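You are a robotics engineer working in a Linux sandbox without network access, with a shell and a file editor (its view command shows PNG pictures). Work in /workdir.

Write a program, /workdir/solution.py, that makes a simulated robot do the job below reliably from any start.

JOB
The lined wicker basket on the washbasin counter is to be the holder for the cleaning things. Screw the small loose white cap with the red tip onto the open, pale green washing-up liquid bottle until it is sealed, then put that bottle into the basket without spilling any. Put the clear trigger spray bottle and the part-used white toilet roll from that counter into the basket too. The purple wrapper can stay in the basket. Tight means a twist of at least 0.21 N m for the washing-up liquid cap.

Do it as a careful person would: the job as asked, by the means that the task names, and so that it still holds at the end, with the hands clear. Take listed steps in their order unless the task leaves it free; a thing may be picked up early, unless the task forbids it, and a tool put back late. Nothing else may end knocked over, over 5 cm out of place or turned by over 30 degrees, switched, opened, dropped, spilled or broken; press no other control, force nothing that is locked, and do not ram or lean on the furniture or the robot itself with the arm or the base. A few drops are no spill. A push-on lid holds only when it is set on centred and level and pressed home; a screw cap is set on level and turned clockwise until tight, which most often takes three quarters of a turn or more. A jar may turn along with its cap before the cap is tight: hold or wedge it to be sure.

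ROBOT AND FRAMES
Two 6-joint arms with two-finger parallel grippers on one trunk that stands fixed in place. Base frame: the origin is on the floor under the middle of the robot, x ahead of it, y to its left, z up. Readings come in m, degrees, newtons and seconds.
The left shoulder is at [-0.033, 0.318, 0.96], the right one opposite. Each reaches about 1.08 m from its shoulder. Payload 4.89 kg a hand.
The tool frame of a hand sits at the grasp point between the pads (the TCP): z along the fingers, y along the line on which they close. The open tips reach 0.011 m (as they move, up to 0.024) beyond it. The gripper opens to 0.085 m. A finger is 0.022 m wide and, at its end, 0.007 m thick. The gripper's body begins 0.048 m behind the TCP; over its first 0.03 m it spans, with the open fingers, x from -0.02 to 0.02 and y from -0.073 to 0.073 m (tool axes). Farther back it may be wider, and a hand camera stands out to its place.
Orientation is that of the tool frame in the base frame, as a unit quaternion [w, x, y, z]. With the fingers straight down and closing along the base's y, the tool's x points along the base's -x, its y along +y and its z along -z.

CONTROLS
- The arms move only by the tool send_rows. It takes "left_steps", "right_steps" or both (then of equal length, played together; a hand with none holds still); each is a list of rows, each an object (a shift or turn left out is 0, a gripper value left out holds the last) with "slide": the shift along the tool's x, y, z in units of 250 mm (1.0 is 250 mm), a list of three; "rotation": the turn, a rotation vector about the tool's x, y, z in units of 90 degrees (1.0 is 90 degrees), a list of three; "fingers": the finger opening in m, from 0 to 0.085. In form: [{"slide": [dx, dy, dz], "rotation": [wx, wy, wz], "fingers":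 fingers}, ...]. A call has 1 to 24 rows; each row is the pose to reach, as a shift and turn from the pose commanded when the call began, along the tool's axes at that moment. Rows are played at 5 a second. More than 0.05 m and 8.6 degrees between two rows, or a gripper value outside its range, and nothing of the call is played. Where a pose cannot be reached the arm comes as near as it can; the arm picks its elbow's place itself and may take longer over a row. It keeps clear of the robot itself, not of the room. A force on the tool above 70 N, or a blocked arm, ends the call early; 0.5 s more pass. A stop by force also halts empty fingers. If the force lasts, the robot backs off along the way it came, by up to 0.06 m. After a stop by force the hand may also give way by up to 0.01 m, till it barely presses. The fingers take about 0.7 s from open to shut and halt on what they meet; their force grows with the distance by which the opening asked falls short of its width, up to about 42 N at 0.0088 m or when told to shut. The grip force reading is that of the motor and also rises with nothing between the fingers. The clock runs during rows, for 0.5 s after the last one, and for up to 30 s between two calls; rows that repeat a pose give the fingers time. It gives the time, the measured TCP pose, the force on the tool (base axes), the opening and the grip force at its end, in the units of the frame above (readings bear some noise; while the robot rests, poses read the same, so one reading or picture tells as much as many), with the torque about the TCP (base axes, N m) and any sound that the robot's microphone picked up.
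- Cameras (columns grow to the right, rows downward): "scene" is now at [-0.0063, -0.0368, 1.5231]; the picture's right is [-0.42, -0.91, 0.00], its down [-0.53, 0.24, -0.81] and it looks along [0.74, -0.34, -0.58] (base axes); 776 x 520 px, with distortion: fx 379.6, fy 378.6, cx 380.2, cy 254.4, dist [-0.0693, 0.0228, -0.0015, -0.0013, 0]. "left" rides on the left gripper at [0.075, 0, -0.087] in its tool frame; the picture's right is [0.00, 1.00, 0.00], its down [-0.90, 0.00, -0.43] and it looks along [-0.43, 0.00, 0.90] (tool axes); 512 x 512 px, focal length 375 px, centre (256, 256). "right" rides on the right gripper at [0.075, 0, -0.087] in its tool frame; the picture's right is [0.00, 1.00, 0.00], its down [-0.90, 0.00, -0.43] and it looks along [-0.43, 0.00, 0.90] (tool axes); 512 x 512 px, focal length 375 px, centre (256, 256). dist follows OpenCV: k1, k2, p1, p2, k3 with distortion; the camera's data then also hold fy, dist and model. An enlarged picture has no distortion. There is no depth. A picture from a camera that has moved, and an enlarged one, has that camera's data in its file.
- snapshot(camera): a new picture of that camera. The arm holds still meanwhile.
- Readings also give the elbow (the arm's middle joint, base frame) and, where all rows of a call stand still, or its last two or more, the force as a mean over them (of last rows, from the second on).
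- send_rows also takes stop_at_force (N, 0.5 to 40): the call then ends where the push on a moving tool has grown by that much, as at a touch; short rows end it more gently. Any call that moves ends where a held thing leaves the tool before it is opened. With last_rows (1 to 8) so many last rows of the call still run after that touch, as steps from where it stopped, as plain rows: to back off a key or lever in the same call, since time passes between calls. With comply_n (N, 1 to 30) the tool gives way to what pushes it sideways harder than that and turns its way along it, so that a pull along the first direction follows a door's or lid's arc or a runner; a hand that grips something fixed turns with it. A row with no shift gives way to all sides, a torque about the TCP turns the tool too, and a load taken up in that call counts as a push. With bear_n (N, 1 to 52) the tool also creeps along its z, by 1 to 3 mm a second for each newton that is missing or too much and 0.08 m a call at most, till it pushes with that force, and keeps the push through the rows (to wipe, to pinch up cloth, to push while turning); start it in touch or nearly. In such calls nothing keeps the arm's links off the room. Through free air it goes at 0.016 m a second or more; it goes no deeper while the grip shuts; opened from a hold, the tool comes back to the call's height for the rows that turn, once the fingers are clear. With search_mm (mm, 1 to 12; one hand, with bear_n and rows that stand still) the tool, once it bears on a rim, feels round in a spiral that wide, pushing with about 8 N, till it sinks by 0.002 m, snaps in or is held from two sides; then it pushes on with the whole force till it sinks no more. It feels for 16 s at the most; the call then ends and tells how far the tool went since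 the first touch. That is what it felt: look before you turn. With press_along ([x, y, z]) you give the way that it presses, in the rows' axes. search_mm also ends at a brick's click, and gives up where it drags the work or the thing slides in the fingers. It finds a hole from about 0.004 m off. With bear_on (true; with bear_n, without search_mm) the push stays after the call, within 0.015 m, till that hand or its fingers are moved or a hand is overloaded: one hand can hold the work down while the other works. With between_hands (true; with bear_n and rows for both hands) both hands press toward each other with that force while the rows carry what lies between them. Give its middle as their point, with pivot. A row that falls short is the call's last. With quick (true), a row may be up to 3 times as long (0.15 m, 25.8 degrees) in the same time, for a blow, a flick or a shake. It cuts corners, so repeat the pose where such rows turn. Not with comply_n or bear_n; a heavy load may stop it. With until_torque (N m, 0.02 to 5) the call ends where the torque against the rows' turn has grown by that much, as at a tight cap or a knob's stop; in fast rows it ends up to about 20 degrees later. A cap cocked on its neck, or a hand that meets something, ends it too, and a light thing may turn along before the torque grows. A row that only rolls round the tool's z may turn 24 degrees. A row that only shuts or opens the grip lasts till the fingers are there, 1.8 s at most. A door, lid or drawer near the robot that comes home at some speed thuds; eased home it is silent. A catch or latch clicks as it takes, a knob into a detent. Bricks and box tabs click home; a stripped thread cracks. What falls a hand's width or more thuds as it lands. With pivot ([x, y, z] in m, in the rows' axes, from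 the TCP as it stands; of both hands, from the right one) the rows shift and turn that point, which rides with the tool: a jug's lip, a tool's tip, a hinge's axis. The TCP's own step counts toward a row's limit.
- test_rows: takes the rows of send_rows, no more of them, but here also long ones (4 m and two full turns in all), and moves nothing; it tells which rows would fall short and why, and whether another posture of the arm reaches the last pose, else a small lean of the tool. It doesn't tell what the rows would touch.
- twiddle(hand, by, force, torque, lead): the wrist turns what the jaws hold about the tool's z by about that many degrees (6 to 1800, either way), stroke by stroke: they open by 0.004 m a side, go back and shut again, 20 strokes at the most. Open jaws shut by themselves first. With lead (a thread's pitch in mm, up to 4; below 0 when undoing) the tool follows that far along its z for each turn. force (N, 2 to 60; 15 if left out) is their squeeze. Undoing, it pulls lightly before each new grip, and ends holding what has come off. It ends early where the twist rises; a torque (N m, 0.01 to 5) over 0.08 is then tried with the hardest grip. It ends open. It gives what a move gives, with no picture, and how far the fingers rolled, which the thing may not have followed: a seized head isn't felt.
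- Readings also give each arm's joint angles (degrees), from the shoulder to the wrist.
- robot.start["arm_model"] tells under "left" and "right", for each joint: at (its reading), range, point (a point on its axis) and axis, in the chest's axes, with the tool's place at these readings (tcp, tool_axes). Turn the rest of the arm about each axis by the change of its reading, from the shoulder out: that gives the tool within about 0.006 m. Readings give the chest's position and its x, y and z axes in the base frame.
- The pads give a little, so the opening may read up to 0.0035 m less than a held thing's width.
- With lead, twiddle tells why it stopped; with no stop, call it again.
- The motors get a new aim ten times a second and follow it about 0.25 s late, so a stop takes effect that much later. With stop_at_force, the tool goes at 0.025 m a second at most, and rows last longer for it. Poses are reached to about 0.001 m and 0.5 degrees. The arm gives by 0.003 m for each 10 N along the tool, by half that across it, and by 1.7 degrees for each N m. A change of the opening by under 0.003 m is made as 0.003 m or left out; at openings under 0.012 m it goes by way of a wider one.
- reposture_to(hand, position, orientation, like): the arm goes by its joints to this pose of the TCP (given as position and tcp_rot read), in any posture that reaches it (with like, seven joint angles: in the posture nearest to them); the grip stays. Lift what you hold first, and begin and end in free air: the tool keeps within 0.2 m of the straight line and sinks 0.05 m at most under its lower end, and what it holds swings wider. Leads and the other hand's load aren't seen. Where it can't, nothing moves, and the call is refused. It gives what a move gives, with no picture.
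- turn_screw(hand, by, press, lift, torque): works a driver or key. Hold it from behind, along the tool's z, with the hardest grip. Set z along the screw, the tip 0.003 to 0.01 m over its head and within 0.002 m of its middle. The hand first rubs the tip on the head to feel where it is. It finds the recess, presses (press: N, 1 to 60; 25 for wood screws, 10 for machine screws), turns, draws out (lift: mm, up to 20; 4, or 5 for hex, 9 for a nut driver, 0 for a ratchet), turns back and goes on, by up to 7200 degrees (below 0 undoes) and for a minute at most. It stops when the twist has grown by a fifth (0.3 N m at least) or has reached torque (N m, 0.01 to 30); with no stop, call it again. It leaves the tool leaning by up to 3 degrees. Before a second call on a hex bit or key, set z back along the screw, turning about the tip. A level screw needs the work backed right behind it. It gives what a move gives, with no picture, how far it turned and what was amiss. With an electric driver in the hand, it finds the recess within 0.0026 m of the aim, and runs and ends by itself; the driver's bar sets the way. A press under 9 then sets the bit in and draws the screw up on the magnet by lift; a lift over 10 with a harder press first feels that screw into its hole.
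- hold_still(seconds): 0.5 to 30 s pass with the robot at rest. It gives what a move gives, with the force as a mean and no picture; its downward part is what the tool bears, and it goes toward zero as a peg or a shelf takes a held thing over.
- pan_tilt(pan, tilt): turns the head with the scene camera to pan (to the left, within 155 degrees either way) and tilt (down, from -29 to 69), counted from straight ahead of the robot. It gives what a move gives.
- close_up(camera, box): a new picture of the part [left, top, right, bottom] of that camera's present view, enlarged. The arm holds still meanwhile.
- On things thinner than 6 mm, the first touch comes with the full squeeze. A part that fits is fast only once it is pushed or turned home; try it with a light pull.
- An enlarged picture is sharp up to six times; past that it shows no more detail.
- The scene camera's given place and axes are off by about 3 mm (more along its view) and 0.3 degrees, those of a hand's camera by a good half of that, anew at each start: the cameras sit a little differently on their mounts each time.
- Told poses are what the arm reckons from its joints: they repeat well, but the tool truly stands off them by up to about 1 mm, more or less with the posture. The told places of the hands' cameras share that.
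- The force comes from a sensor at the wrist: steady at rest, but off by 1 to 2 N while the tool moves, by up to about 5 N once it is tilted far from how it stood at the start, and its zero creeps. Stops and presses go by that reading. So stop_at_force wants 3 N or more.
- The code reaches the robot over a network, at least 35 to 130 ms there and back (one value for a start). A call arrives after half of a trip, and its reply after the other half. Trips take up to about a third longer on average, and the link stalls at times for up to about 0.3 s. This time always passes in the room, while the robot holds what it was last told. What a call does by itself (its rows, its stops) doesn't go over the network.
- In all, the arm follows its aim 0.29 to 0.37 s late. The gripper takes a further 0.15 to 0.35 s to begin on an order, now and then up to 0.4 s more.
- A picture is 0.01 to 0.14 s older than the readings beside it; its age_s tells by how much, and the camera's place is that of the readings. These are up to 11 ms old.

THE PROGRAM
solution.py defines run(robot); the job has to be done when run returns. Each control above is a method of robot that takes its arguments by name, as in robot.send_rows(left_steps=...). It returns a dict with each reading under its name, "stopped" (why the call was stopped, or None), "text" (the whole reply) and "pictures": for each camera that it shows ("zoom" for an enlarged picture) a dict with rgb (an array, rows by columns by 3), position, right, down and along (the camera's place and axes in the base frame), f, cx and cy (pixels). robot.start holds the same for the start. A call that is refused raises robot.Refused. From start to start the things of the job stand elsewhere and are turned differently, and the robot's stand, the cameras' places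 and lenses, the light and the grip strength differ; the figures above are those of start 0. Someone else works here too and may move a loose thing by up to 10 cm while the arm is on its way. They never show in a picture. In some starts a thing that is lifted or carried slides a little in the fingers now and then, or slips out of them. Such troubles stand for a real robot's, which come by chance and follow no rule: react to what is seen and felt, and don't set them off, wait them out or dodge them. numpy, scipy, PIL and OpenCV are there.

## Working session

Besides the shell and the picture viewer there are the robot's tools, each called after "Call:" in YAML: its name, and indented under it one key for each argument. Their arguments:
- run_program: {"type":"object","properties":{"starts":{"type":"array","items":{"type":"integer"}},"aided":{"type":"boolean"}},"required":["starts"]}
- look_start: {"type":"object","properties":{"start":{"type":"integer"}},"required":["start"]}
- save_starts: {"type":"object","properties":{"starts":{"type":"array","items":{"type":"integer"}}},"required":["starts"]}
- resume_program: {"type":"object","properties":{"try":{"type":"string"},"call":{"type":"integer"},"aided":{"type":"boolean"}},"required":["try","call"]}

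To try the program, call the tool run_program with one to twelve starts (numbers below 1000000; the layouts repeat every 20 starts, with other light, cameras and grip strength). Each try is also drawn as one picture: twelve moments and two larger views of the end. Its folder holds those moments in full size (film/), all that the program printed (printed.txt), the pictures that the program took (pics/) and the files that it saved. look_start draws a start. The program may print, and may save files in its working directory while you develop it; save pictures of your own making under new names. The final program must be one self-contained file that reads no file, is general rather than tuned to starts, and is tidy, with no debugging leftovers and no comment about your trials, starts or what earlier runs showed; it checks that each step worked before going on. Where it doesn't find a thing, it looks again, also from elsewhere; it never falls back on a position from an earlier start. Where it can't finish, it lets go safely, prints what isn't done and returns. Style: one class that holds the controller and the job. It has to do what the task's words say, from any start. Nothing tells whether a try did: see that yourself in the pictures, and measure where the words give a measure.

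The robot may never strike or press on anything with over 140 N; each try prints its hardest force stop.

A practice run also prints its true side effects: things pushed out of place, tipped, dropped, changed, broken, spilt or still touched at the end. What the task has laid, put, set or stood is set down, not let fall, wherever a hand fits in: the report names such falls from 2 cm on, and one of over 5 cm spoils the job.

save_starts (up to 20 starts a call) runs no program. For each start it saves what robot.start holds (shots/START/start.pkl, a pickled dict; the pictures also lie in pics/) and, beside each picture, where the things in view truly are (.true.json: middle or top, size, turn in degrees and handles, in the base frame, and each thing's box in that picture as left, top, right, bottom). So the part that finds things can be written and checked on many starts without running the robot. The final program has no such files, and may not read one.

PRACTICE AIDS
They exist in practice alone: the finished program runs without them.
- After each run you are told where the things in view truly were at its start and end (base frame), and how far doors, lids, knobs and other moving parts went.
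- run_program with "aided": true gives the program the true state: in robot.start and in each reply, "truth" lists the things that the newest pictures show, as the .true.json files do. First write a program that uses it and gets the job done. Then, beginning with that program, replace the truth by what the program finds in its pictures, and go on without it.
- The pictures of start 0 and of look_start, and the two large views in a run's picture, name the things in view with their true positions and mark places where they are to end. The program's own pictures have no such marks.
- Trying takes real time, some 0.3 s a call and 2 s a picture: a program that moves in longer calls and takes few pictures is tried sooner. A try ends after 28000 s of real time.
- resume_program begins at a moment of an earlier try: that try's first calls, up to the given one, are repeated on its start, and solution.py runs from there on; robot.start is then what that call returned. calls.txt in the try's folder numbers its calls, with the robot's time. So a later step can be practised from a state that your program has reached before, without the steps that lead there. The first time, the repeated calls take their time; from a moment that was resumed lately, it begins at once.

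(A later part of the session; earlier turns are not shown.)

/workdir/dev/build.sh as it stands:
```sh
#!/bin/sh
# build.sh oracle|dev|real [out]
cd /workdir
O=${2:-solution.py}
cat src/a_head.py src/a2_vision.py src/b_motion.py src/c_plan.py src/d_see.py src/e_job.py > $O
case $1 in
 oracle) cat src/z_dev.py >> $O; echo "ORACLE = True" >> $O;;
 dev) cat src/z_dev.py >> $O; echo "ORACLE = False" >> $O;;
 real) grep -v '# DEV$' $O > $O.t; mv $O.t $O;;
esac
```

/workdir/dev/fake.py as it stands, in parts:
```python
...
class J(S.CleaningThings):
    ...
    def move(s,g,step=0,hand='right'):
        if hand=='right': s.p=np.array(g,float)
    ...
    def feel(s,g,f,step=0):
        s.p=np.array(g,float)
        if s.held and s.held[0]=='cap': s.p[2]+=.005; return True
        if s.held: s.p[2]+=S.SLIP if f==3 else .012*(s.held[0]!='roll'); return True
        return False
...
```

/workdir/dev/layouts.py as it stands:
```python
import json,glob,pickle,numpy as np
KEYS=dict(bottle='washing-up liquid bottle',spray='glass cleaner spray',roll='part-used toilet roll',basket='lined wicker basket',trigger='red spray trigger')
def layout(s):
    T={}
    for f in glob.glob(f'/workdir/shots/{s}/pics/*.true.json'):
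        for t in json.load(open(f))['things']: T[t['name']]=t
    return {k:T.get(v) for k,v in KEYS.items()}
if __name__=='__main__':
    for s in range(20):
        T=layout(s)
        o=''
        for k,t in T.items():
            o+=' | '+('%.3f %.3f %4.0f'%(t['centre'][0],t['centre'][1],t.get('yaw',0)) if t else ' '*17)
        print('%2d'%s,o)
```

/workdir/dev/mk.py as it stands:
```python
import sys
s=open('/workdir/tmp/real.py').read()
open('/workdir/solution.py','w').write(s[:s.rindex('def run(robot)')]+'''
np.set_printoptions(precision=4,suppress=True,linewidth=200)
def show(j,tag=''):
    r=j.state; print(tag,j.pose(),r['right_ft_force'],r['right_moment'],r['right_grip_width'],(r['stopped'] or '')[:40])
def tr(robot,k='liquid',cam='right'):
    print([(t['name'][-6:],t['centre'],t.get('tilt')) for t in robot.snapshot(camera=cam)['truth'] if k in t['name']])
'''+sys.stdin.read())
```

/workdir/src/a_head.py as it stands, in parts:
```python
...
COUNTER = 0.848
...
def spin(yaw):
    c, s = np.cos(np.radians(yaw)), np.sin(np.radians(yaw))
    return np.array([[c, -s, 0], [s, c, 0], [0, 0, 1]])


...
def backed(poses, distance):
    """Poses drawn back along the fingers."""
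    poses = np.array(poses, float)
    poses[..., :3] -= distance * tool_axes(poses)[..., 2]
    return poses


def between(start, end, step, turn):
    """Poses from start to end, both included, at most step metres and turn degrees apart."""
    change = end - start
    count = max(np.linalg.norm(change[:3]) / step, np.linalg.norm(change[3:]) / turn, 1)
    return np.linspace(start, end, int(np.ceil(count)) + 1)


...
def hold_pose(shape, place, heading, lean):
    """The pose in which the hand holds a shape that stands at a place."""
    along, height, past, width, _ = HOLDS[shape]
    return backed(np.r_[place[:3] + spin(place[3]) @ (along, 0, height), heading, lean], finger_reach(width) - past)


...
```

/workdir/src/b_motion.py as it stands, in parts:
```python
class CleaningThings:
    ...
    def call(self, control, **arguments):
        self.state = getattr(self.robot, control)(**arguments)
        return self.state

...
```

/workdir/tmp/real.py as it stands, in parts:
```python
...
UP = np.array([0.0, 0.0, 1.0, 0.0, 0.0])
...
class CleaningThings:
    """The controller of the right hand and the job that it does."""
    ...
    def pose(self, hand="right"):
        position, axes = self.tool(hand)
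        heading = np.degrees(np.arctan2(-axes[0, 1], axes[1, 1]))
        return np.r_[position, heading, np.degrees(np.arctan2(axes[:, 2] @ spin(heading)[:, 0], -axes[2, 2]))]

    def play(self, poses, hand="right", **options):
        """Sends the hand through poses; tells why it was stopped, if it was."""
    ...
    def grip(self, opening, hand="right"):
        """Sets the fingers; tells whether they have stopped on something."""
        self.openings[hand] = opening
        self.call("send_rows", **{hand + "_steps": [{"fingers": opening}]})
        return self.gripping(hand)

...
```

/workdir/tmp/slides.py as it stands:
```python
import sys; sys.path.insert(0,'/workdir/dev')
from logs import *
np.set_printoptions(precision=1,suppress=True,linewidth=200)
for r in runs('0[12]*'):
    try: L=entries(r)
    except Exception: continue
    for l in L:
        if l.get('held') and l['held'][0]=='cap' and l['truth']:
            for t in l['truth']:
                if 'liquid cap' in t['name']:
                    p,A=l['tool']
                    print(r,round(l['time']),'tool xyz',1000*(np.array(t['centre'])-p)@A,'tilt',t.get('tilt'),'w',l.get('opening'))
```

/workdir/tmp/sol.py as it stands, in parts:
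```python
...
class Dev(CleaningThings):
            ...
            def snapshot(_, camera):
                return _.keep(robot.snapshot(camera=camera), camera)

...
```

```bash
cd /workdir && sed -i "s/runs('0\[12\]\*')/runs(sys.argv[1])/" tmp/slides.py && python tmp/slides.py '032*'; grep -n -A40 "confirm:bottle" runs/032_start336/full.txt | head -48 | cut -c1-150 | grep -v hold_still
```

```text
032_start204 46 tool xyz [ 2.4 -0.8  7. ] tilt 1 w 0.0248
032_start307 42 tool xyz [-0.5 -0.2  5.7] tilt 0 w 0.0247
032_start321 149 tool xyz [-1.3 -0.6  4.8] tilt 0 w 0.0244
032_start324 46 tool xyz [ 0.7 -0.   3.7] tilt 0 w 0.0244
032_start328 53 tool xyz [1.2 0.2 6.1] tilt 0 w 0.025
032_start329 140 tool xyz [-3.   0.4  6.4] tilt 1 w 0.025
032_start332 42 tool xyz [-0.7  0.5  6.3] tilt 1 w 0.025
032_start333 47 tool xyz [-0.2  0.3  6.2] tilt 0 w 0.0248
032_start334 92 tool xyz [ 2.1 -1.4  6.5] tilt 0 w 0.0248
032_start335 48 tool xyz [-1.6  0.3  6.8] tilt 1 w 0.0248
032_start336 52 tool xyz [-0.8  0.3  1.7] tilt 1 w 0.0243
032_start338 55 tool xyz [1.1 0.5 6.4] tilt 0 w 0.0249
25:   confirm:bottle bottle m0.16 [ 0.812 -0.373] err -4.4 3.6 y-16
26-     . send_rows 53.6 [  0.8111  -0.3733   1.0786 110.3638   0.2168] [0.1, -0.3, 0.9] [0.05, 0.02, 0.0] 0.0243 33.4 
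27-     . send_rows 54.6 [  0.8111  -0.3733   1.0786 110.3624   0.5439] [0.2, -0.2, 1.1] [0.03, 0.04, 0.0] 0.0243 33.7 
29-     . send_rows 57.1 [  0.8117  -0.3738   1.0794 109.9507  -0.2815] [-0.4, 0.1, 0.5] [-0.02, -0.05, 0.0] 0.0243 33.7 
30-     . send_rows 60.0 [  0.8119  -0.3733   1.0609 109.9503  -0.0281] [0.5, -0.1, 0.3] [0.03, 0.04, 0.01] 0.0243 34.2 stopped in row 12 (right hand)
31-     . send_rows 61.0 [  0.8122  -0.3734   1.0669 109.9499  -0.1035] [0.4, 0.6, 0.3] [-0.1, 0.06, 0.0] 0.0243 34.0 
33-   tap 0 [ 0.3  0.1 -5.7] 0.6 -0.9
34-     . send_rows 63.5 [  0.8112  -0.3728   1.0668 109.9506   0.3472] [0.1, 0.1, 0.4] [-0.02, 0.02, 0.0] 0.0243 33.7 
35-     . send_rows 65.1 [  0.8114  -0.3728   1.0623 109.9504  -0.0561] [0.2, 0.8, 1.8] [-0.09, -0.07, 0.01] 0.0243 33.4 stopped in row 5 (right hand)
36-     . send_rows 66.0 [  0.8113  -0.3728   1.0666 109.9504  -0.0561] [0.2, 0.7, 0.3] [-0.09, 0.04, 0.0] 0.0243 33.3 
38-   tap 1 [-0.2  0.6 -4.3] 0.7 -0.9
39-     . send_rows 68.8 [  0.8117  -0.3742   1.0669 109.9496  -0.1692] [-0.4, 0.2, 0.4] [-0.03, -0.04, 0.0] 0.0243 33.8 
40-     . send_rows 70.5 [  0.8119  -0.374    1.0622 109.9506   0.3472] [0.6, 0.7, 0.9] [-0.04, 0.03, 0.01] 0.0243 33.4 stopped in row 5 (right hand):
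41-     . send_rows 71.4 [  0.8119  -0.3741   1.0667 109.9506   0.3472] [0.1, 0.0, 0.5] [0.0, 0.03, 0.0] 0.0243 33.7 
43-   tap 2 [ 0.3 -0.6 -4.4] 0.5 -0.9
44-     . send_rows 73.9 [  0.8123  -0.3732   1.0668 110.3635  -0.0573] [0.4, -0.4, 0.5] [0.06, 0.07, -0.01] 0.0243 33.9 
45-     . send_rows 75.8 [  0.8121  -0.3722   1.0608 109.9499  -0.4788] [0.2, 0.1, 0.9] [0.0, 0.05, 0.01] 0.0243 33.6 stopped in row 7 (right hand): t
46-     . send_rows 76.8 [  0.8118  -0.3722   1.0656 109.9499  -0.4788] [0.1, 0.2, 0.1] [-0.02, 0.03, -0.01] 0.0243 33.9 
48-   tap 3 [ 0.5  1.2 -5.8] 0.6 -0.9
49-     . send_rows 79.3 [  0.8103  -0.3735   1.0657 109.9506   0.3472] [0.1, 0.3, 0.1] [-0.04, 0.03, 0.0] 0.0243 34.0 
50-     . send_rows 80.5 [  0.8101  -0.3736   1.064  109.9506   0.3472] [-0.7, -0.2, 1.7] [0.04, -0.05, 0.0] 0.0243 33.2 stopped in row 4 (right hand)
51-     . send_rows 81.5 [  0.8101  -0.3736   1.069  109.9504  -0.0561] [0.5, 0.5, -0.2] [-0.08, 0.07, 0.0] 0.0243 34.2 
53-   tap 4 [-1.5 -0.2 -2.6] 1.0 -0.9
54-     . send_rows 84.0 [  0.8128  -0.375    1.0684 109.9502   0.0377] [0.1, 0.3, 0.5] [-0.04, 0.03, 0.0] 0.0243 34.1 
55-     . send_rows 86.0 [  0.8134  -0.3741   1.0606 109.9506   0.3472] [0.1, -0.1, 0.8] [0.04, 0.02, 0.01] 0.0243 34.5 stopped in row 7 (right hand):
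56-     . send_rows 86.9 [  0.8134  -0.3743   1.066  109.9506   0.3472] [0.2, 0.2, -0.3] [-0.03, 0.05, -0.01] 0.0243 34.2 
58-   tap 5 [ 1.8 -0.7 -6. ] 1.1 -0.9
59-     . send_rows 89.4 [  0.8112  -0.3713   1.0656 110.3628  -0.3844] [0.3, 0.1, -0.3] [-0.01, 0.05, 0.01] 0.0243 33.9 
60-     . send_rows 90.9 [  0.8116  -0.3714   1.0619 110.3633  -0.4131] [0.0, 0.2, 0.4] [-0.03, 0.02, 0.0] 0.0243 34.0 stopped in row 5 (right hand): 
61-     . send_rows 91.8 [  0.8114  -0.3713   1.0672 110.3633  -0.4131] [0.2, 0.3, -0.3] [-0.05, 0.02, -0.01] 0.0243 33.8 
63-   tap 6 [-0.   2.  -4.7] 1.7 -0.9
64-  taps 7 [-0.   2.  -4.7] 1.7
65-     . send_rows 94.8 [  0.8114  -0.3713   1.0617 110.3633  -0.4131] [-0.1, -0.1, 0.4] [0.02, -0.01, 0.0] 0.0243 33.7 
--
111:   confirm:bottle bottle m0.06 [ 0.816 -0.379] err -0.3 -2.2 y-16
112-Trouble: the bottle is no longer where it was
113-Trouble at 172.5 [ 0.824 -0.38   1.106 49.902 -0.256]
114-     . send_rows 176.4 [ 0.5324 -0.2414  1.3287  0.2913 22.2612] [-0.3, -1.1, 0.0] [0.16, -0.03, 0.06] 0.0344 0.0 
115-     . send_rows 179.2 [ 0.6842 -0.4008  1.2831 -0.3432  6.8809] [0.1, 0.0, 0.2] [0.0, 0.04, 0.0] 0.0344 0.1 
116-     . send_rows 181.9 [  0.6042  -0.2921   1.1786 -21.9435  38.5118] [-0.3, -0.9, -0.3] [0.1, -0.06, 0.07] 0.0344 0.1 
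```

```bash
cd /workdir && grep -n -v "^     \.\|survey.* \(basket\|bottle\|spray\|cap\)" runs/032_start338/full.txt | cut -c1-150 | sed -n '/grasp spray/,$p' | head -60; grep -n -B4 -A2 "took roll" runs/032_start338/full.txt | cut -c1-170 | head -24
```

```text
143:  grasp spray [ 0.751  -0.4445  1.1064 18.     30.    ]
146:   confirm:spray spray m0.21 [ 0.759 -0.442] err 1.5 0.6 y4
150:  took spray 267.3 0.0261 34.9 [-1.1, 1.1, 2.4]
152:  lifted 0.0261 34.5 [-0.6, 0.6, -1.9]
153:  goal 0.0166 [ 0.7455 -0.2593  1.1173 -0.048  30.09  ]
155:Trouble: the hand was held up on its way (stopped in row 5 (right hand): the held thing left the tool; the commanded pose is now the measured one)
156:Trouble at 270.9 [ 0.75  -0.446  1.181 17.952 30.09 ]
167:   survey22 roll m0.81 [ 0.636 -0.403] err 0.2 1.3 y-0
170:  grasp spray [ 0.7513 -0.4426  1.1064 18.     30.    ]
173:   confirm:spray spray m0.26 [ 0.758 -0.439] err 0.8 1.5 y-1
177:  took spray 307.1 0.0261 34.5 [-0.8, 0.3, 1.7]
179:  lifted 0.0261 34.6 [-0.5, 1.0, -2.0]
180:  goal 0.0166 [ 0.7462 -0.259   1.118   0.1705 30.081 ]
185:  down [ 0.0001  0.      0.0009  0.1615 -0.0634] [-0.8, 0.4, 0.9] 0.0261
195:   survey29 roll m0.81 [ 0.636 -0.403] err 0.2 1.3 y-0
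198:  grasp roll [ 0.6344 -0.4034  0.9499 20.     10.    ]
201:   confirm:roll roll m0.78 [ 0.636 -0.403] err 0.2 1.3 y-0
205:  took roll 364.4 0.0597 0.1 [-0.6, -0.1, 0.3]
207:  lifted 0.0597 0.0 [-0.7, 0.5, -0.7]
208:  goal 0.0056 [ 0.6575 -0.2255  0.9672  0.2333  9.8648]
213:  down [-0.0004 -0.0003  0.0003  0.2333  0.0054] [-0.2, -0.4, 0.5] 0.0597
223:   survey36 roll m0.69 [ 0.724 -0.4  ] err 1.0 1.5 y-0
226:  grasp roll [  0.7257  -0.4015   0.9499 -30.     -10.    ]
229:   confirm:roll roll m0.81 [ 0.725 -0.4  ] err 1.5 1.5 y-0
233:  took roll 425.1 0.0687 0.8 [0.2, 0.1, 0.0]
235:Trouble: the hand was held up on its way (stopped in row 4 (right hand): the held thing left the tool; the commanded pose is now the measured one)
236:Trouble at 426.8 [  0.727  -0.402   0.971 -29.68  -10.022]
249:   survey43 roll m0.69 [ 0.725 -0.398] err 0.6 1.1 y-0
252:  grasp roll [ 0.7231 -0.3992  0.9499 40.     10.    ]
255:   confirm:roll roll m0.71 [ 0.723 -0.398] err -0.9 1.1 y-0
261:Trouble: the fingers missed the roll
262:Trouble at 472.1 [ 0.715 -0.405  1.    40.022 10.447]
271:   survey50 roll m0.68 [ 0.724 -0.396] err 0.6 1.6 y-0
274:  grasp roll [ 0.7221 -0.3977  0.9499 40.     10.    ]
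277:   confirm:roll roll m0.71 [ 0.723 -0.396] err -0.4 1.6 y-0
281:  took roll 512.3 0.0624 4.5 [-0.1, 0.1, 0.0]
283:Trouble: the hand was held up on its way (stopped in row 4 (right hand): the held thing left the tool; the commanded pose is now the measured one)
284:Trouble at 513.9 [ 0.721 -0.397  0.969 40.027  9.979]
296:   survey57 roll m0.70 [ 0.722 -0.395] err 1.2 1.2 y0
299:  grasp roll [ 0.7207 -0.396   0.9499 40.     10.    ]
302:   confirm:roll roll m0.71 [ 0.721 -0.395] err 0.2 1.2 y0
306:  took roll 557.2 0.0627 12.9 [-0.1, 0.1, 0.2]
308:Trouble: the hand was held up on its way (stopped in row 4 (right hand): the held thing left the tool; the commanded pose is now the measured one)
309:Trouble at 559.0 [ 0.72  -0.396  0.97  40.166 10.2  ]
322:   survey64 roll m0.72 [ 0.722 -0.393] err 1.1 1.6 y0
325:  grasp roll [ 0.7206 -0.3947  0.9499 40.     10.    ]
328:   confirm:roll roll m0.68 [ 0.721 -0.394] err 0.1 1.1 y0
332:  took roll 602.4 0.0612 13.6 [-0.1, 0.0, 0.2]
334:Trouble: the hand was held up on its way (stopped in row 4 (right hand): the held thing left the tool; the commanded pose is now the measured one)
335:Trouble at 603.8 [ 0.72  -0.394  0.969 39.785 10.269]
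348:   survey71 roll m0.71 [ 0.721 -0.393] err 1.3 1.3 y-0
351:  grasp roll [ 0.7198 -0.3939  0.9499 40.     10.    ]
354:   confirm:roll roll m0.76 [ 0.72  -0.393] err -0.2 1.3 y-0
358:  took roll 647.1 0.0633 12.7 [-0.2, 0.1, 1.5]
360:Trouble: the hand was held up on its way (stopped in row 4 (right hand): the held thing left the tool; the commanded pose is now the measured one)
361:Trouble at 648.6 [ 0.718 -0.394  0.969 39.951  9.993]
374:   survey78 roll m0.70 [ 0.72  -0.391] err 0.5 1.8 y0
377:  grasp roll [ 0.7183 -0.3927  0.9499 50.     10.    ]
380:   confirm:roll roll m0.74 [ 0.719 -0.391] err 0.0 2.3 y0
386:Trouble: the fingers missed the roll
201-   confirm:roll roll m0.78 [ 0.636 -0.403] err 0.2 1.3 y-0
202-     . send_rows 360.3 [ 0.6274 -0.4058  0.9945 20.0192 10.169 ] [-0.5, 0.0, 1.1] [-0.03, -0.06, 0.0] 0.0825 0.1 
203-     . send_rows 363.0 [ 0.6339 -0.4036  0.9492 20.0192 10.169 ] [-0.4, -0.1, 0.7] [-0.02, -0.07, -0.01] 0.0825 0.1 
204-     . send_rows 364.4 [ 0.6339 -0.4035  0.9492 19.9833  9.8648] [-0.6, -0.1, 0.3] [-0.02, -0.1, -0.02] 0.0597 0.1 
205:  took roll 364.4 0.0597 0.1 [-0.6, -0.1, 0.3]
206-     . send_rows 365.9 [ 0.6347 -0.4041  0.9692 20.0176 10.2813] [-0.7, 0.5, -0.7] [-0.09, -0.13, -0.05] 0.0597 0.0 
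207-  lifted 0.0597 0.0 [-0.7, 0.5, -0.7]
--
229-   confirm:roll roll m0.81 [ 0.725 -0.4  ] err 1.5 1.5 y-0
230-     . send_rows 420.4 [  0.7326  -0.4057   0.994  -30.1337  -9.8521] [-0.3, 0.2, -0.3] [-0.02, -0.04, 0.02] 0.0825 0.2 
231-     . send_rows 423.0 [  0.7269  -0.401    0.9504 -29.6508  -9.934 ] [0.0, -0.2, 0.2] [0.03, -0.01, 0.01] 0.0825 0.0 
232-     . send_rows 425.1 [  0.7268  -0.4012   0.9503 -29.6798 -10.0217] [0.2, 0.1, 0.0] [0.01, 0.02, 0.01] 0.0687 0.8 stopped in row 1 (right hand): the held thing left
233:  took roll 425.1 0.0687 0.8 [0.2, 0.1, 0.0]
234-     . send_rows 426.8 [  0.7266  -0.4015   0.9707 -29.6798 -10.0217] [-0.3, -0.5, -0.9] [0.09, -0.02, -0.01] 0.0615 1.6 stopped in row 4 (right hand): the held thing
235-Trouble: the hand was held up on its way (stopped in row 4 (right hand): the held thing left the tool; the commanded pose is now the measured one)
--
277-   confirm:roll roll m0.71 [ 0.723 -0.396] err -0.4 1.6 y-0
278-     . send_rows 507.1 [ 0.7154 -0.4028  0.9948 40.0211  9.833 ] [0.0, 0.0, 0.4] [-0.04, -0.02, 0.0] 0.0828 0.1 
279-     . send_rows 509.9 [ 0.7208 -0.3969  0.9492 40.0211  9.833 ] [-0.5, -0.2, 0.2] [0.0, -0.08, 0.0] 0.0828 0.1 
280-     . send_rows 512.3 [ 0.7206 -0.3973  0.9496 40.0388 10.2719] [-0.1, 0.1, 0.0] [-0.04, -0.02, -0.01] 0.0624 4.5 
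281:  took roll 512.3 0.0624 4.5 [-0.1, 0.1, 0.0]
282-     . send_rows 513.9 [ 0.7207 -0.3973  0.9694 40.0268  9.9793] [-0.4, -0.2, -0.7] [0.01, -0.09, -0.03] 0.0588 0.1 stopped in row 4 (right hand): the held thing left
283-Trouble: the hand was held up on its way (stopped in row 4 (right hand): the held thing left the tool; the commanded pose is now the measured one)
--
```

```bash
cd /workdir && sed -n '255,262p;302,309p;380,387p' runs/032_start338/full.txt | cut -c1-200; grep -h "took roll" runs/02[36]*/full.txt runs/032*/full.txt | awk '{printf "%s/%s  ", $4,$5}'; echo; grep -n "425.1\|420.4\|509.9\|507.1" runs/032_start338/calls.txt
```

```text
   confirm:roll roll m0.71 [ 0.723 -0.398] err -0.9 1.1 y-0
     . send_rows 465.0 [ 0.7152 -0.4041  0.9944 40.1192  9.7904] [-0.4, -0.1, -0.4] [0.0, -0.09, 0.0] 0.0819 0.2 
     . send_rows 467.7 [ 0.7218 -0.3989  0.9496 40.0679 10.0287] [-0.3, -0.1, 0.8] [-0.02, -0.04, 0.0] 0.0819 0.0 
     . send_rows 469.1 [ 0.7218 -0.3991  0.9511 40.0679 10.0287] [-0.9, -0.6, 4.0] [0.04, -0.04, -0.01] 0.0588 25.3 
     . send_rows 470.4 [ 0.7218 -0.3991  0.9491 40.0679 10.0287] [0.0, 0.4, 0.9] [-0.08, 0.0, -0.02] 0.0828 0.1 
     . send_rows 472.1 [ 0.7151 -0.405   0.9999 40.022  10.4473] [-0.2, 0.2, -0.6] [-0.03, -0.05, -0.02] 0.0828 0.0 
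Trouble: the fingers missed the roll
Trouble at 472.1 [ 0.715 -0.405  1.    40.022 10.447]
   confirm:roll roll m0.71 [ 0.721 -0.395] err 0.2 1.2 y0
     . send_rows 552.3 [ 0.7136 -0.4008  0.9945 39.688   9.9505] [0.1, -0.5, 0.1] [0.06, -0.01, 0.02] 0.0819 0.0 
     . send_rows 555.1 [ 0.72   -0.3961  0.9501 40.1566 10.1606] [-0.4, -0.2, 0.3] [0.0, -0.08, 0.0] 0.0819 0.0 
     . send_rows 557.2 [ 0.7199 -0.3963  0.9499 40.1697 10.0924] [-0.1, 0.1, 0.2] [-0.04, -0.04, -0.01] 0.0627 12.9 stopped in row 1 (right hand): the held thing left the tool; the comma
  took roll 557.2 0.0627 12.9 [-0.1, 0.1, 0.2]
     . send_rows 559.0 [ 0.7196 -0.3963  0.9701 40.166  10.1997] [-0.6, 0.4, -0.4] [-0.06, -0.12, -0.04] 0.0624 0.0 stopped in row 4 (right hand): the held thing left the tool; the comma
Trouble: the hand was held up on its way (stopped in row 4 (right hand): the held thing left the tool; the commanded pose is now the measured one)
Trouble at 559.0 [ 0.72  -0.396  0.97  40.166 10.2  ]
   confirm:roll roll m0.74 [ 0.719 -0.391] err 0.0 2.3 y0
     . send_rows 686.6 [ 0.7123 -0.3984  0.9945 50.1503 10.1645] [-0.2, 0.2, 0.2] [-0.05, -0.05, -0.01] 0.0828 0.0 
     . send_rows 689.3 [ 0.7175 -0.392   0.9492 49.7378  9.752 ] [-0.5, 0.3, -0.1] [-0.05, -0.09, -0.01] 0.0828 0.0 
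     . send_rows 691.0 [ 0.7174 -0.3922  0.9512 49.7378  9.752 ] [-1.8, -0.2, 3.8] [-0.01, -0.12, -0.02] 0.0564 24.0 
     . send_rows 692.4 [ 0.7173 -0.3921  0.9492 49.7378  9.752 ] [-0.5, 0.4, 0.2] [-0.06, -0.09, -0.02] 0.0828 0.0 
     . send_rows 693.9 [ 0.7124 -0.3991  0.9992 50.2536 10.1602] [-0.2, 0.1, -0.2] [-0.02, -0.05, -0.02] 0.0828 0.1 
Trouble: the fingers missed the roll
Trouble at 693.9 [ 0.712 -0.399  0.999 50.254 10.16 ]
0.0612/8.7  0.0612/8.1  0.0608/8.6  0.0608/10.0  0.0616/7.5  0.062/6.2  0.0616/7.6  0.0607/5.1  0.0613/7.7  0.0616/6.7  0.0612/5.7  0.0609/7.4  0.0612/7.4  0.0608/6.1  0.0615/7.9  0.0608/8.4  0.0612/7.3  0.0611/6.4  0.0608/8.4  0.0612/7.7  0.0612/6.9  0.0615/8.1  0.0597/0.1  0.0687/0.8  0.0624/4.5  0.0627/12.9  0.0612/13.6  0.0633/12.7  0.0639/8.5  
201:201 420.4 s send_rows
203:203 425.1 s send_rows
246:246 507.1 s send_rows
247:247 509.9 s send_rows
```

```bash
cd /workdir && dev/build.sh real tmp/real.py && python dev/mk.py <<'EOF'
def run(robot):
    j=CleaningThings(robot); show(j)
    def T(): print([t for t in robot.snapshot(camera='right')['truth'] if 'part-used' in t['name']])
    T()
    for o in (.072,.068,.064,.059,.059):
        j.grip(o); show(j,'o%.3f f%.1f'%(o,j.state['right_grasp_force']))
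    T()
    for d in (3,3,5,10):
        j.play([j.pose()+d*.001*UP]); show(j,'up f%.1f'%j.state['right_grasp_force'])
    T()
EOF
```

```text
(no output)
```

Call:
resume_program:
  try: "032_start338"
  call: 247
  aided: true

```text
start 338: the program ran to its end; ended at 523 s after 12 calls; force stops 0; side effects: none; picture: runs/033_start338/film.png
truly, at the start (base frame, m): washing-up liquid bottle middle [0.816, -0.377, 0.944], turned -130.0 degrees; lined wicker basket middle [0.707, -0.226, 0.948], turned 180.0 degrees; glass cleaner spray middle [0.758, -0.443, 0.978], turned -166.0 degrees; part-used toilet roll middle [0.636, -0.404, 0.896], turned 137.0 degrees; dark teal towel middle [0.494, 0.342, 1.288], its own corners [[0.612, 0.316, 0.894], [0.388, 0.371, 0.885], [0.362, 0.341, 1.284], [0.593, 0.292, 1.274]], 7% lying open
truly, at the end (base frame, m): washing-up liquid bottle middle [0.76, -0.182, 0.956], turned -10.0 degrees; lined wicker basket middle [0.707, -0.226, 0.948], turned 180.0 degrees; glass cleaner spray middle [0.755, -0.26, 0.99], turned -180.0 degrees; part-used toilet roll middle [0.722, -0.397, 0.896], turned 145.0 degrees; purple toilet roll pack middle [0.713, -0.236, 0.877]; washing-up liquid cap middle [0.761, -0.18, 1.059], turned -157.0 degrees; dark teal towel middle [0.494, 0.342, 1.288], its own corners [[0.612, 0.316, 0.894], [0.388, 0.371, 0.885], [0.362, 0.341, 1.284], [0.593, 0.292, 1.274]], 7% lying open; blue tap lever middle [0.849, -0.704, 1.248], turned to 0.0 degrees (shut 0.0, open 90.0)
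truly, parts that move: red spray trigger turns from 0 (shut) to 22 (open) degrees: -0 at the start, -0 to -0 on the way, -0 at the end; blue tap lever turns from 0 (shut) to 90 (open) degrees: 0 at the start, 0 to 0 on the way, 0 at the end; hot tap knob turns from 0 (shut) to 90 (open) degrees: 0 at the start, 0 to 0 on the way, 0 at the end
 [ 0.7208 -0.397   0.9493 40.0211  9.833 ] [-0.5, -0.2, 0.2] [0.0, -0.08, 0.0] 0.0828 
[{'name': 'part-used toilet roll', 'centre': [0.723, -0.398, 0.896], 'size': [0.068, 0.068, 0.097], 'yaw': 136.0, 'tilt': 0, 'foot_top_z': [0.848, 0.945]}]
o0.072 f0.1 [ 0.7208 -0.3973  0.9494 40.0388 10.2719] [-0.2, -0.2, 0.4] [0.0, -0.04, 0.01] 0.0729 
o0.068 f0.2 [ 0.7208 -0.3973  0.9494 40.0388 10.2719] [-0.1, -0.4, 0.4] [0.01, -0.02, 0.01] 0.0687 
o0.064 f2.5 [ 0.7208 -0.3974  0.9498 40.0388 10.2719] [0.1, -0.3, 1.4] [0.01, -0.01, 0.01] 0.0645 
o0.059 f9.5 [ 0.7207 -0.3975  0.9503 40.0456 10.0575] [0.0, 0.1, 2.8] [-0.02, -0.01, 0.0] 0.06 
o0.059 f22.8 [ 0.7203 -0.3973  0.9506 40.0456 10.0575] [0.1, -0.1, 3.9] [-0.02, 0.08, 0.0] 0.0564 
[{'name': 'part-used toilet roll', 'centre': [0.722, -0.396, 0.897], 'size': [0.068, 0.068, 0.097], 'yaw': 138.0, 'tilt': 0, 'foot_top_z': [0.848, 0.945]}]
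up f18.4 [ 0.72   -0.3974  0.9521 40.0456 10.0575] [-0.2, 0.0, -0.9] [-0.01, -0.06, -0.01] 0.0597 
up f1.9 [ 0.7204 -0.3974  0.9559 40.0456 10.0575] [0.0, 0.4, 0.2] [-0.07, -0.02, -0.02] 0.0663 stopped in row 1 (right hand): the held 
up f12.5 [ 0.7204 -0.3975  0.9612 40.0456 10.0575] [-0.1, 0.5, 0.5] [-0.09, -0.05, -0.03] 0.0621 stopped in row 1 (right hand): the held 
up f0.0 [ 0.7204 -0.3975  0.9709 40.0327 10.1256] [-0.4, 0.2, -0.9] [-0.03, -0.09, -0.02] 0.0588 stopped in row 1 (right hand): the held 
[{'name': 'part-used toilet roll', 'centre': [0.722, -0.397, 0.896], 'size': [0.068, 0.068, 0.097], 'yaw': 145.0, 'tilt': 0, 'foot_top_z': [0.848, 0.945]}]
```

```bash
cd /workdir && ls runs/033_start338/pics && python - <<'EOF'
import sys,glob; sys.path.insert(0,'dev')
from util import *
import cv2
fs=sorted(glob.glob('runs/033_start338/pics/*right.png'))[-3:]
cv2.imwrite('tmp/v.png',cv2.hconcat([cv2.imread(f) for f in fs]))
EOF
```

```text
291_right.json
291_right.png
298_right.json
298_right.png
303_right.json
303_right.png
```

View /workdir/tmp/v.png

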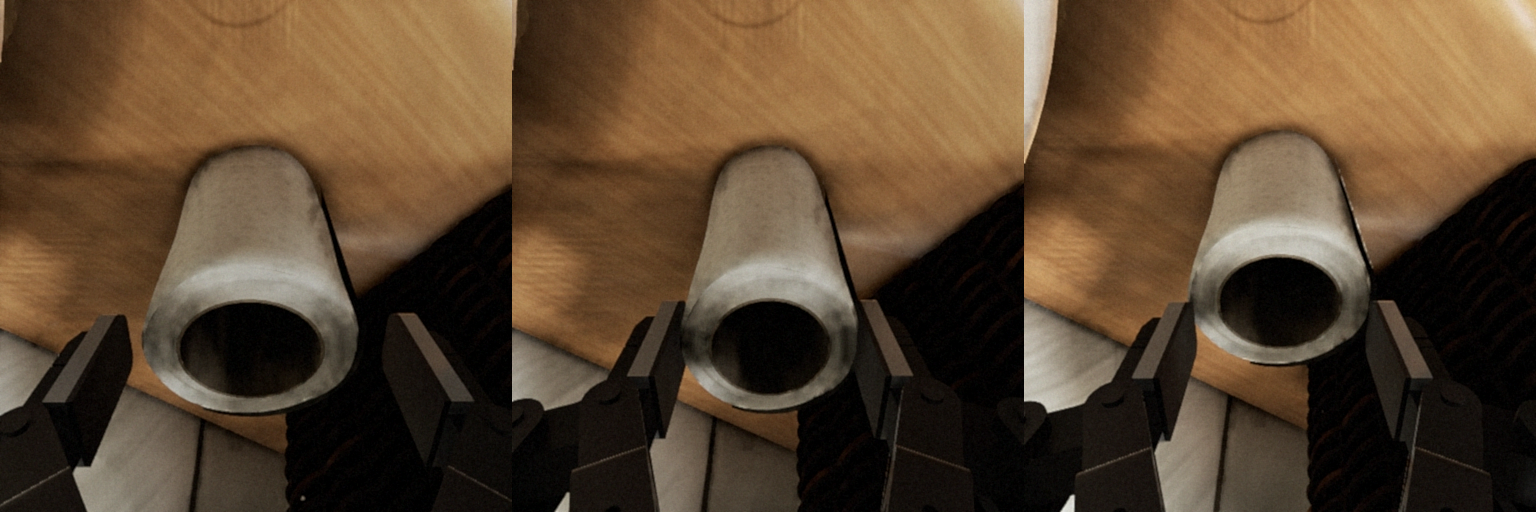

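```bash
cd /workdir && grep -n "roll" runs/020_start204/printed.txt | grep -v survey | cut -c1-120 | head; ls runs | grep -E "^02[01]"; python dev/mk.py <<'EOF'
def run(robot):
    j=CleaningThings(robot); show(j)
    def T():
        t=[t for t in robot.snapshot(camera='right')['truth'] if 'part-used' in t['name']][0]; print('   roll',t['centre'],t['tilt']); return np.array(t['centre'])
    def test(tag,g,opening,ask):
        j.move(backed(g,.03)); j.grip(opening); j.feel(g,5); j.grip(ask)
        w=[]
        for i in range(4):
            j.call('hold_still',seconds=.5); w.append((j.state['right_grip_width'],j.state['right_grasp_force']))
        s=j.play(between(j.pose(),j.pose()+.015*UP,.005,2)[1:]); print(tag,ask,w,'|',j.state['right_grip_width'],bool(s)); T()
        j.feel(g,4); j.grip(opening); j.move(backed(g,.04))
    def centre(): return np.r_[T()[:2],COUNTER,0]
    j.move(backed(j.pose(),.04))
    test('outer',hold_pose('roll',centre(),40,10),.082,.059)
    test('outer',hold_pose('roll',centre(),40,10),.082,.063)
    test('outer deep',backed(hold_pose('roll',centre(),40,10),-.012),.082,.059)
    test('outer',hold_pose('roll',centre(),40,10),.082,.050)
    j.grip(.028)
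    for ask in (.008,0):
        g=hold_pose('roll',centre(),40,0); g[:3]+=spin(40)@(0,-.0278,0); g[2]=COUNTER+.097+.0245-.018
        test('wall',g,.028,ask)
EOF
```

```text
99:  grasp roll [  0.6512  -0.4098   0.9499   0.     -10.    ]
100:   confirm:roll roll m0.64 [ 0.6488 -0.4098  0.848   1.25  ] err 0.8 1.2 y0
101:Trouble: the fingers missed the roll
106:  grasp roll [  0.6514  -0.4087   0.9499   0.     -10.    ]
107:   confirm:roll roll m0.65 [ 0.649  -0.4092  0.848   0.25  ] err 1.0 0.8 y0
108:Trouble: the fingers missed the roll
113:  grasp roll [  0.6517  -0.4087   0.9499   0.     -10.    ]
114:   confirm:roll roll m0.67 [ 0.6483 -0.4087  0.848   0.5   ] err 0.3 1.3 y-0
115:Trouble: the fingers missed the roll
020_start200
020_start201
020_start202
020_start203
020_start204
020_start205
021_start200
```

Call:
resume_program:
  try: "032_start338"
  call: 247
  aided: true

```text
start 338: the program ran to its end; ended at 614 s after 86 calls; force stops 0; side effects: none; picture: runs/034_start338/film.png
truly, at the start (base frame, m): washing-up liquid bottle middle [0.816, -0.377, 0.944], turned -130.0 degrees; lined wicker basket middle [0.707, -0.226, 0.948], turned 180.0 degrees; glass cleaner spray middle [0.758, -0.443, 0.978], turned -166.0 degrees; part-used toilet roll middle [0.636, -0.404, 0.896], turned 137.0 degrees; dark teal towel middle [0.494, 0.342, 1.288], its own corners [[0.612, 0.316, 0.894], [0.388, 0.371, 0.885], [0.362, 0.341, 1.284], [0.593, 0.292, 1.274]], 7% lying open
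truly, at the end (base frame, m): washing-up liquid bottle middle [0.76, -0.182, 0.956], turned -10.0 degrees; lined wicker basket middle [0.707, -0.226, 0.948], turned 180.0 degrees; glass cleaner spray middle [0.755, -0.26, 0.99], turned -180.0 degrees; part-used toilet roll middle [0.727, -0.4, 0.896], turned 145.0 degrees; washing-up liquid cap middle [0.761, -0.18, 1.059], turned -157.0 degrees; dark teal towel middle [0.494, 0.342, 1.288], its own corners [[0.612, 0.316, 0.894], [0.388, 0.371, 0.885], [0.362, 0.341, 1.284], [0.593, 0.292, 1.274]], 7% lying open; blue tap lever middle [0.849, -0.704, 1.248], turned to 0.0 degrees (shut 0.0, open 90.0)
truly, parts that move: blue tap lever turns from 0 (shut) to 90 (open) degrees: 0 at the start, 0 to 0 on the way, 0 at the end
 [ 0.7208 -0.397   0.9493 40.0211  9.833 ] [-0.5, -0.2, 0.2] [0.0, -0.08, 0.0] 0.0828 
   roll [0.723, -0.398, 0.896] 0
outer 0.059 [(0.0609, 1.7), (0.0612, 6.6), (0.0612, 6.5), (0.0612, 6.0)] | 0.0612 False
   roll [0.724, -0.399, 0.912] 0
   roll [0.723, -0.398, 0.896] 0
outer 0.063 [(0.0627, 4.6), (0.0627, 4.5), (0.0627, 4.8), (0.0627, 4.4)] | 0.0627 False
   roll [0.724, -0.399, 0.911] 1
   roll [0.723, -0.398, 0.896] 0
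outer deep 0.059 [(0.0693, 1.0), (0.0603, 10.2), (0.0612, 15.4), (0.0621, 1.8)] | 0.0687 True
   roll [0.723, -0.397, 0.897] 0
   roll [0.723, -0.397, 0.896] 0
outer 0.05 [(0.0549, 23.3), (0.0549, 22.7), (0.0549, 22.2), (0.0549, 23.0)] | 0.0549 False
   roll [0.723, -0.397, 0.91] 0
   roll [0.723, -0.397, 0.896] 0
wall 0.008 [(0.0129, 19.9), (0.0129, 20.7), (0.0129, 20.1), (0.0129, 21.0)] | 0.0129 False
   roll [0.724, -0.399, 0.912] 0
   roll [0.725, -0.398, 0.896] 0
wall 0 [(0.0123, 34.5), (0.0123, 34.7), (0.0123, 34.8), (0.0123, 34.8)] | 0.0123 False
   roll [0.726, -0.4, 0.912] 0
```

```bash
cd /workdir && grep -h "^  left" runs/02[36]*/full.txt runs/032*/full.txt | awk '{printf "%s/%s  ", $2,$3}'; echo; echo capped true:; for f in runs/02[36]*/full.txt runs/032*/full.txt; do case $f in *032_start321*|*032_start336*|*032_start324*|*026_start321*) continue;; esac; awk '/taps/{c=1} c&&/survey.* bottle m/{printf "%s ", $3}' $f; done | tr ' ' '\n' | sort | uniq -c | head -8 | tr '\n' ' '; echo; echo false:; for s in 321 336; do awk '/taps/{c=1} c&&/ bottle m/{printf "%s:%s ", substr($1,1,1),$3}' runs/032_start$s/full.txt; echo; done; echo confirm capped;  for f in runs/02[36]*/full.txt runs/032*/full.txt; do case $f in *032_start321*|*032_start336*|*026_start321*) continue;; esac; awk '/taps/{c=1} c&&/confirm:bottle/{printf "%s ", $3}' $f; done; grep -h "took bottle" runs/032*/full.txt | awk '$4<.022{printf "%s/%s  ", $4,$5}'
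```

```text
0.0448/16.3  0.0441/20.0  0.0445/16.8  0.0456/18.9  0.046/22.1  0.0448/10.5  0.0452/16.8  0.0449/16.8  0.0459/16.9  0.0452/12.8  0.0448/10.2  0.0447/20.5  0.0448/13.1  0.0448/24.1  0.0455/14.1  0.0445/16.8  0.0456/15.2  0.0448/13.5  0.0435/16.3  0.0443/19.6  0.044/11.4  0.044/14.3  0.0441/17.5  
capped true:
      1 m0.25       1 m0.28       3 m0.31       2 m0.32       7 m0.33      10 m0.34       7 m0.35       5 m0.36 
false:
s:m0.13 s:m0.11 c:m0.05 s:m0.11 c:m0.06 s:m0.11 c:m0.05 s:m0.11 c:m0.06 s:m0.10 c:m0.06 s:m0.11 c:m0.06 s:m0.10 c:m0.07 s:m0.11 c:m0.06 
s:m0.10 s:m0.12 c:m0.06 s:m0.09 s:m0.13 c:m0.06 s:m0.09 s:m0.08 s:m0.13 c:m0.07 s:m0.13 c:m0.07 s:m0.09 s:m0.11 c:m0.07 s:m0.12 c:m0.06 s:m0.12 c:m0.07 
confirm capped
m0.47 m0.57 m0.56 m0.18 m0.37 m0.51 m0.24 m0.51 m0.31 m0.27 m0.46 m0.45 m0.49 m0.53 m0.44 m0.54 m0.42 m0.24 m0.26 m0.38 m0.50 m0.49 m0.36 m0.55 m0.49 0.0188/26.1  0.0157/23.2  0.0176/23.3  
```

```bash
cd /workdir && grep -n "HOLDS\|SQUEEZE" src/*.py dev/fake.py | cut -c1-170
```

```text
src/a_head.py:72:HOLDS = {
src/a_head.py:79:SQUEEZE = {"cap": .025, "bottle": .011, "capped bottle": .025, "spray": .029, "roll": .009}
src/a_head.py:171:    along, height, past, width, _ = HOLDS[shape]
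src/c_plan.py:76:        width, opening = HOLDS[self.shape(name)][3:]
src/c_plan.py:126:            balls = np.vstack([hand_balls(HOLDS[self.shape(name)][3]), self.load(name, poses[i])])
src/c_plan.py:171:        balls = hand_balls(HOLDS[self.shape(name)][3] + RELEASE)
src/c_plan.py:194:                    balls = np.vstack([hand_balls(HOLDS[self.shape(name)][3]), self.load(name, pose)])
src/e_job.py:6:        width, opening = HOLDS[self.shape(name)][3:]
src/e_job.py:14:        if not (self.grip(width - SQUEEZE[self.shape(name)]) and -0.01 < self.opening() - width < 0.005):
src/e_job.py:31:        self.grip(HOLDS[self.shape(name)][3] + RELEASE)
src/e_job.py:40:        self.grip(HOLDS[self.shape(name)][4])
src/e_job.py:125:            on_cap = self.grip(0) and abs(self.state["right_grip_width"] - HOLDS["cap"][3]) < 0.004
src/e_job.py:135:        self.grip(HOLDS["capped bottle"][4])
dev/fake.py:31:        s.grip(S.HOLDS[hold][4]); s.travel(S.backed(grasp,S.STAND_OFF)); s.p=grasp.copy(); s.grip(S.HOLDS[hold][3]); s.held=name,grasp.copy(); s.trail=[]
```

```bash
cd /workdir && cat > tmp/cmp.py <<'EOF'
import glob,re,numpy as np,sys
np.set_printoptions(precision=1,suppress=True,linewidth=200)
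R={}
for f in sorted(glob.glob('runs/02[2-9]*/full.txt')+glob.glob('runs/03*/full.txt')):
    if '032_start321' in f or '026_start334' in f or '027_start334' in f: continue
    last={};holding=False;capped=False
    for l in open(f):
        if 'took cap' in l: holding=True
        if l.startswith('  taps'): holding=False;capped=True
        if l.startswith('Trouble:'): break
        m=re.search(r'(survey\d+|confirm:\w+) (\w+) m([\d.]+) \[.*\] err (\S+) (\S+)',l)
        if m:
            e=np.array([float(m[4]),float(m[5])])
            if m[1].startswith('survey'): last[m[2]]=e
            else: R.setdefault(m[2]+('+cap' if holding else ' capped' if capped and m[2]=='bottle' else ''),[]).append(np.r_[last[m[2]],e,float(m[3])])
for k,v in R.items():
    v=np.array(v); n=lambda e:'%.1f/%.1f'%(np.sqrt((e**2).sum(1).mean()),np.linalg.norm(e,axis=1).max())
    print(k,len(v),'survey',n(v[:,:2]),v[:,:2].mean(0),'confirm',n(v[:,2:4]),v[:,2:4].mean(0),'mean',n((v[:,:2]+v[:,2:4])/2))
print(np.array(R['bottle+cap'])*(1,1,1,1,10))
EOF
python tmp/cmp.py
```

```text
bottle+cap 30 survey 2.6/5.4 [-0.1  1. ] confirm 2.6/5.7 [-0.5 -0. ] mean 2.0/3.5
bottle capped 28 survey 2.8/6.0 [-0.2  0.6] confirm 3.1/8.7 [ 0.5 -0.3] mean 2.6/6.2
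spray 32 survey 2.5/4.2 [0.5 1.1] confirm 3.0/8.4 [-0.9  0.3] mean 2.4/4.4
roll 21 survey 2.3/4.3 [0.1 0.5] confirm 14.0/63.6 [-2.1  2.5] mean 7.5/33.4
bottle 10 survey 2.0/3.8 [-0.6  0.7] confirm 2.1/3.4 [ 0.5 -0.1] mean 1.6/2.3
[[-1.   1.3  0.   0.3  3.4]
 [-1.7 -2.   1.3  0.5  2.8]
 [-1.4  1.6 -1.4 -0.9  1.4]
 [ 0.3  0.3 -0.2 -0.2  1.4]
 [-1.   2.  -2.   0.5  1.5]
 [-1.3  1.  -2.3 -1.5  2.1]
 [-0.3  1.7 -2.3  0.2  1.7]
 [ 4.7 -0.3  1.2 -3.3  1.3]
 [-1.7  2.3 -0.2  0.8  2.2]
 [ 2.8 -0.9 -0.2 -2.4  1.5]
 [ 0.4  0.3  0.4  0.3  3.1]
 [ 2.   3.7 -2.   0.7  2. ]
 [ 0.3 -2.7  1.3  1.8  2.3]
 [-1.   2.  -3.   1.5  2.4]
 [-1.   1.3  3.   0.8  1.6]
 [-1.   2.   1.5 -1.   2.1]
 [-2.  -1.6 -2.  -2.6  1.3]
 [-1.3  1.6 -1.3  0.6  1.7]
 [ 1.7  0.3 -0.3 -1.7  1.6]
 [ 4.2  2.   1.7  0.5  1.4]
 [-1.   1.7 -2.   1.2  1.4]
 [ 1.7  0.3  0.2 -1.7  1.6]
 [ 0.4 -2.7  1.4  1.8  2.4]
 [ 0.6  1.6 -3.9 -2.9  1.8]
 [-2.   5.  -3.   0.   3.9]
 [-1.4  0.3  0.6  0.3  2.8]
 [ 0.3  2.   1.8  3.5  1.8]
 [-2.3  3.  -0.3 -3.5  3.6]
 [-0.4  0.1 -4.4  3.6  1.6]
 [ 0.7  2.   0.2  1.5  2.5]]
```

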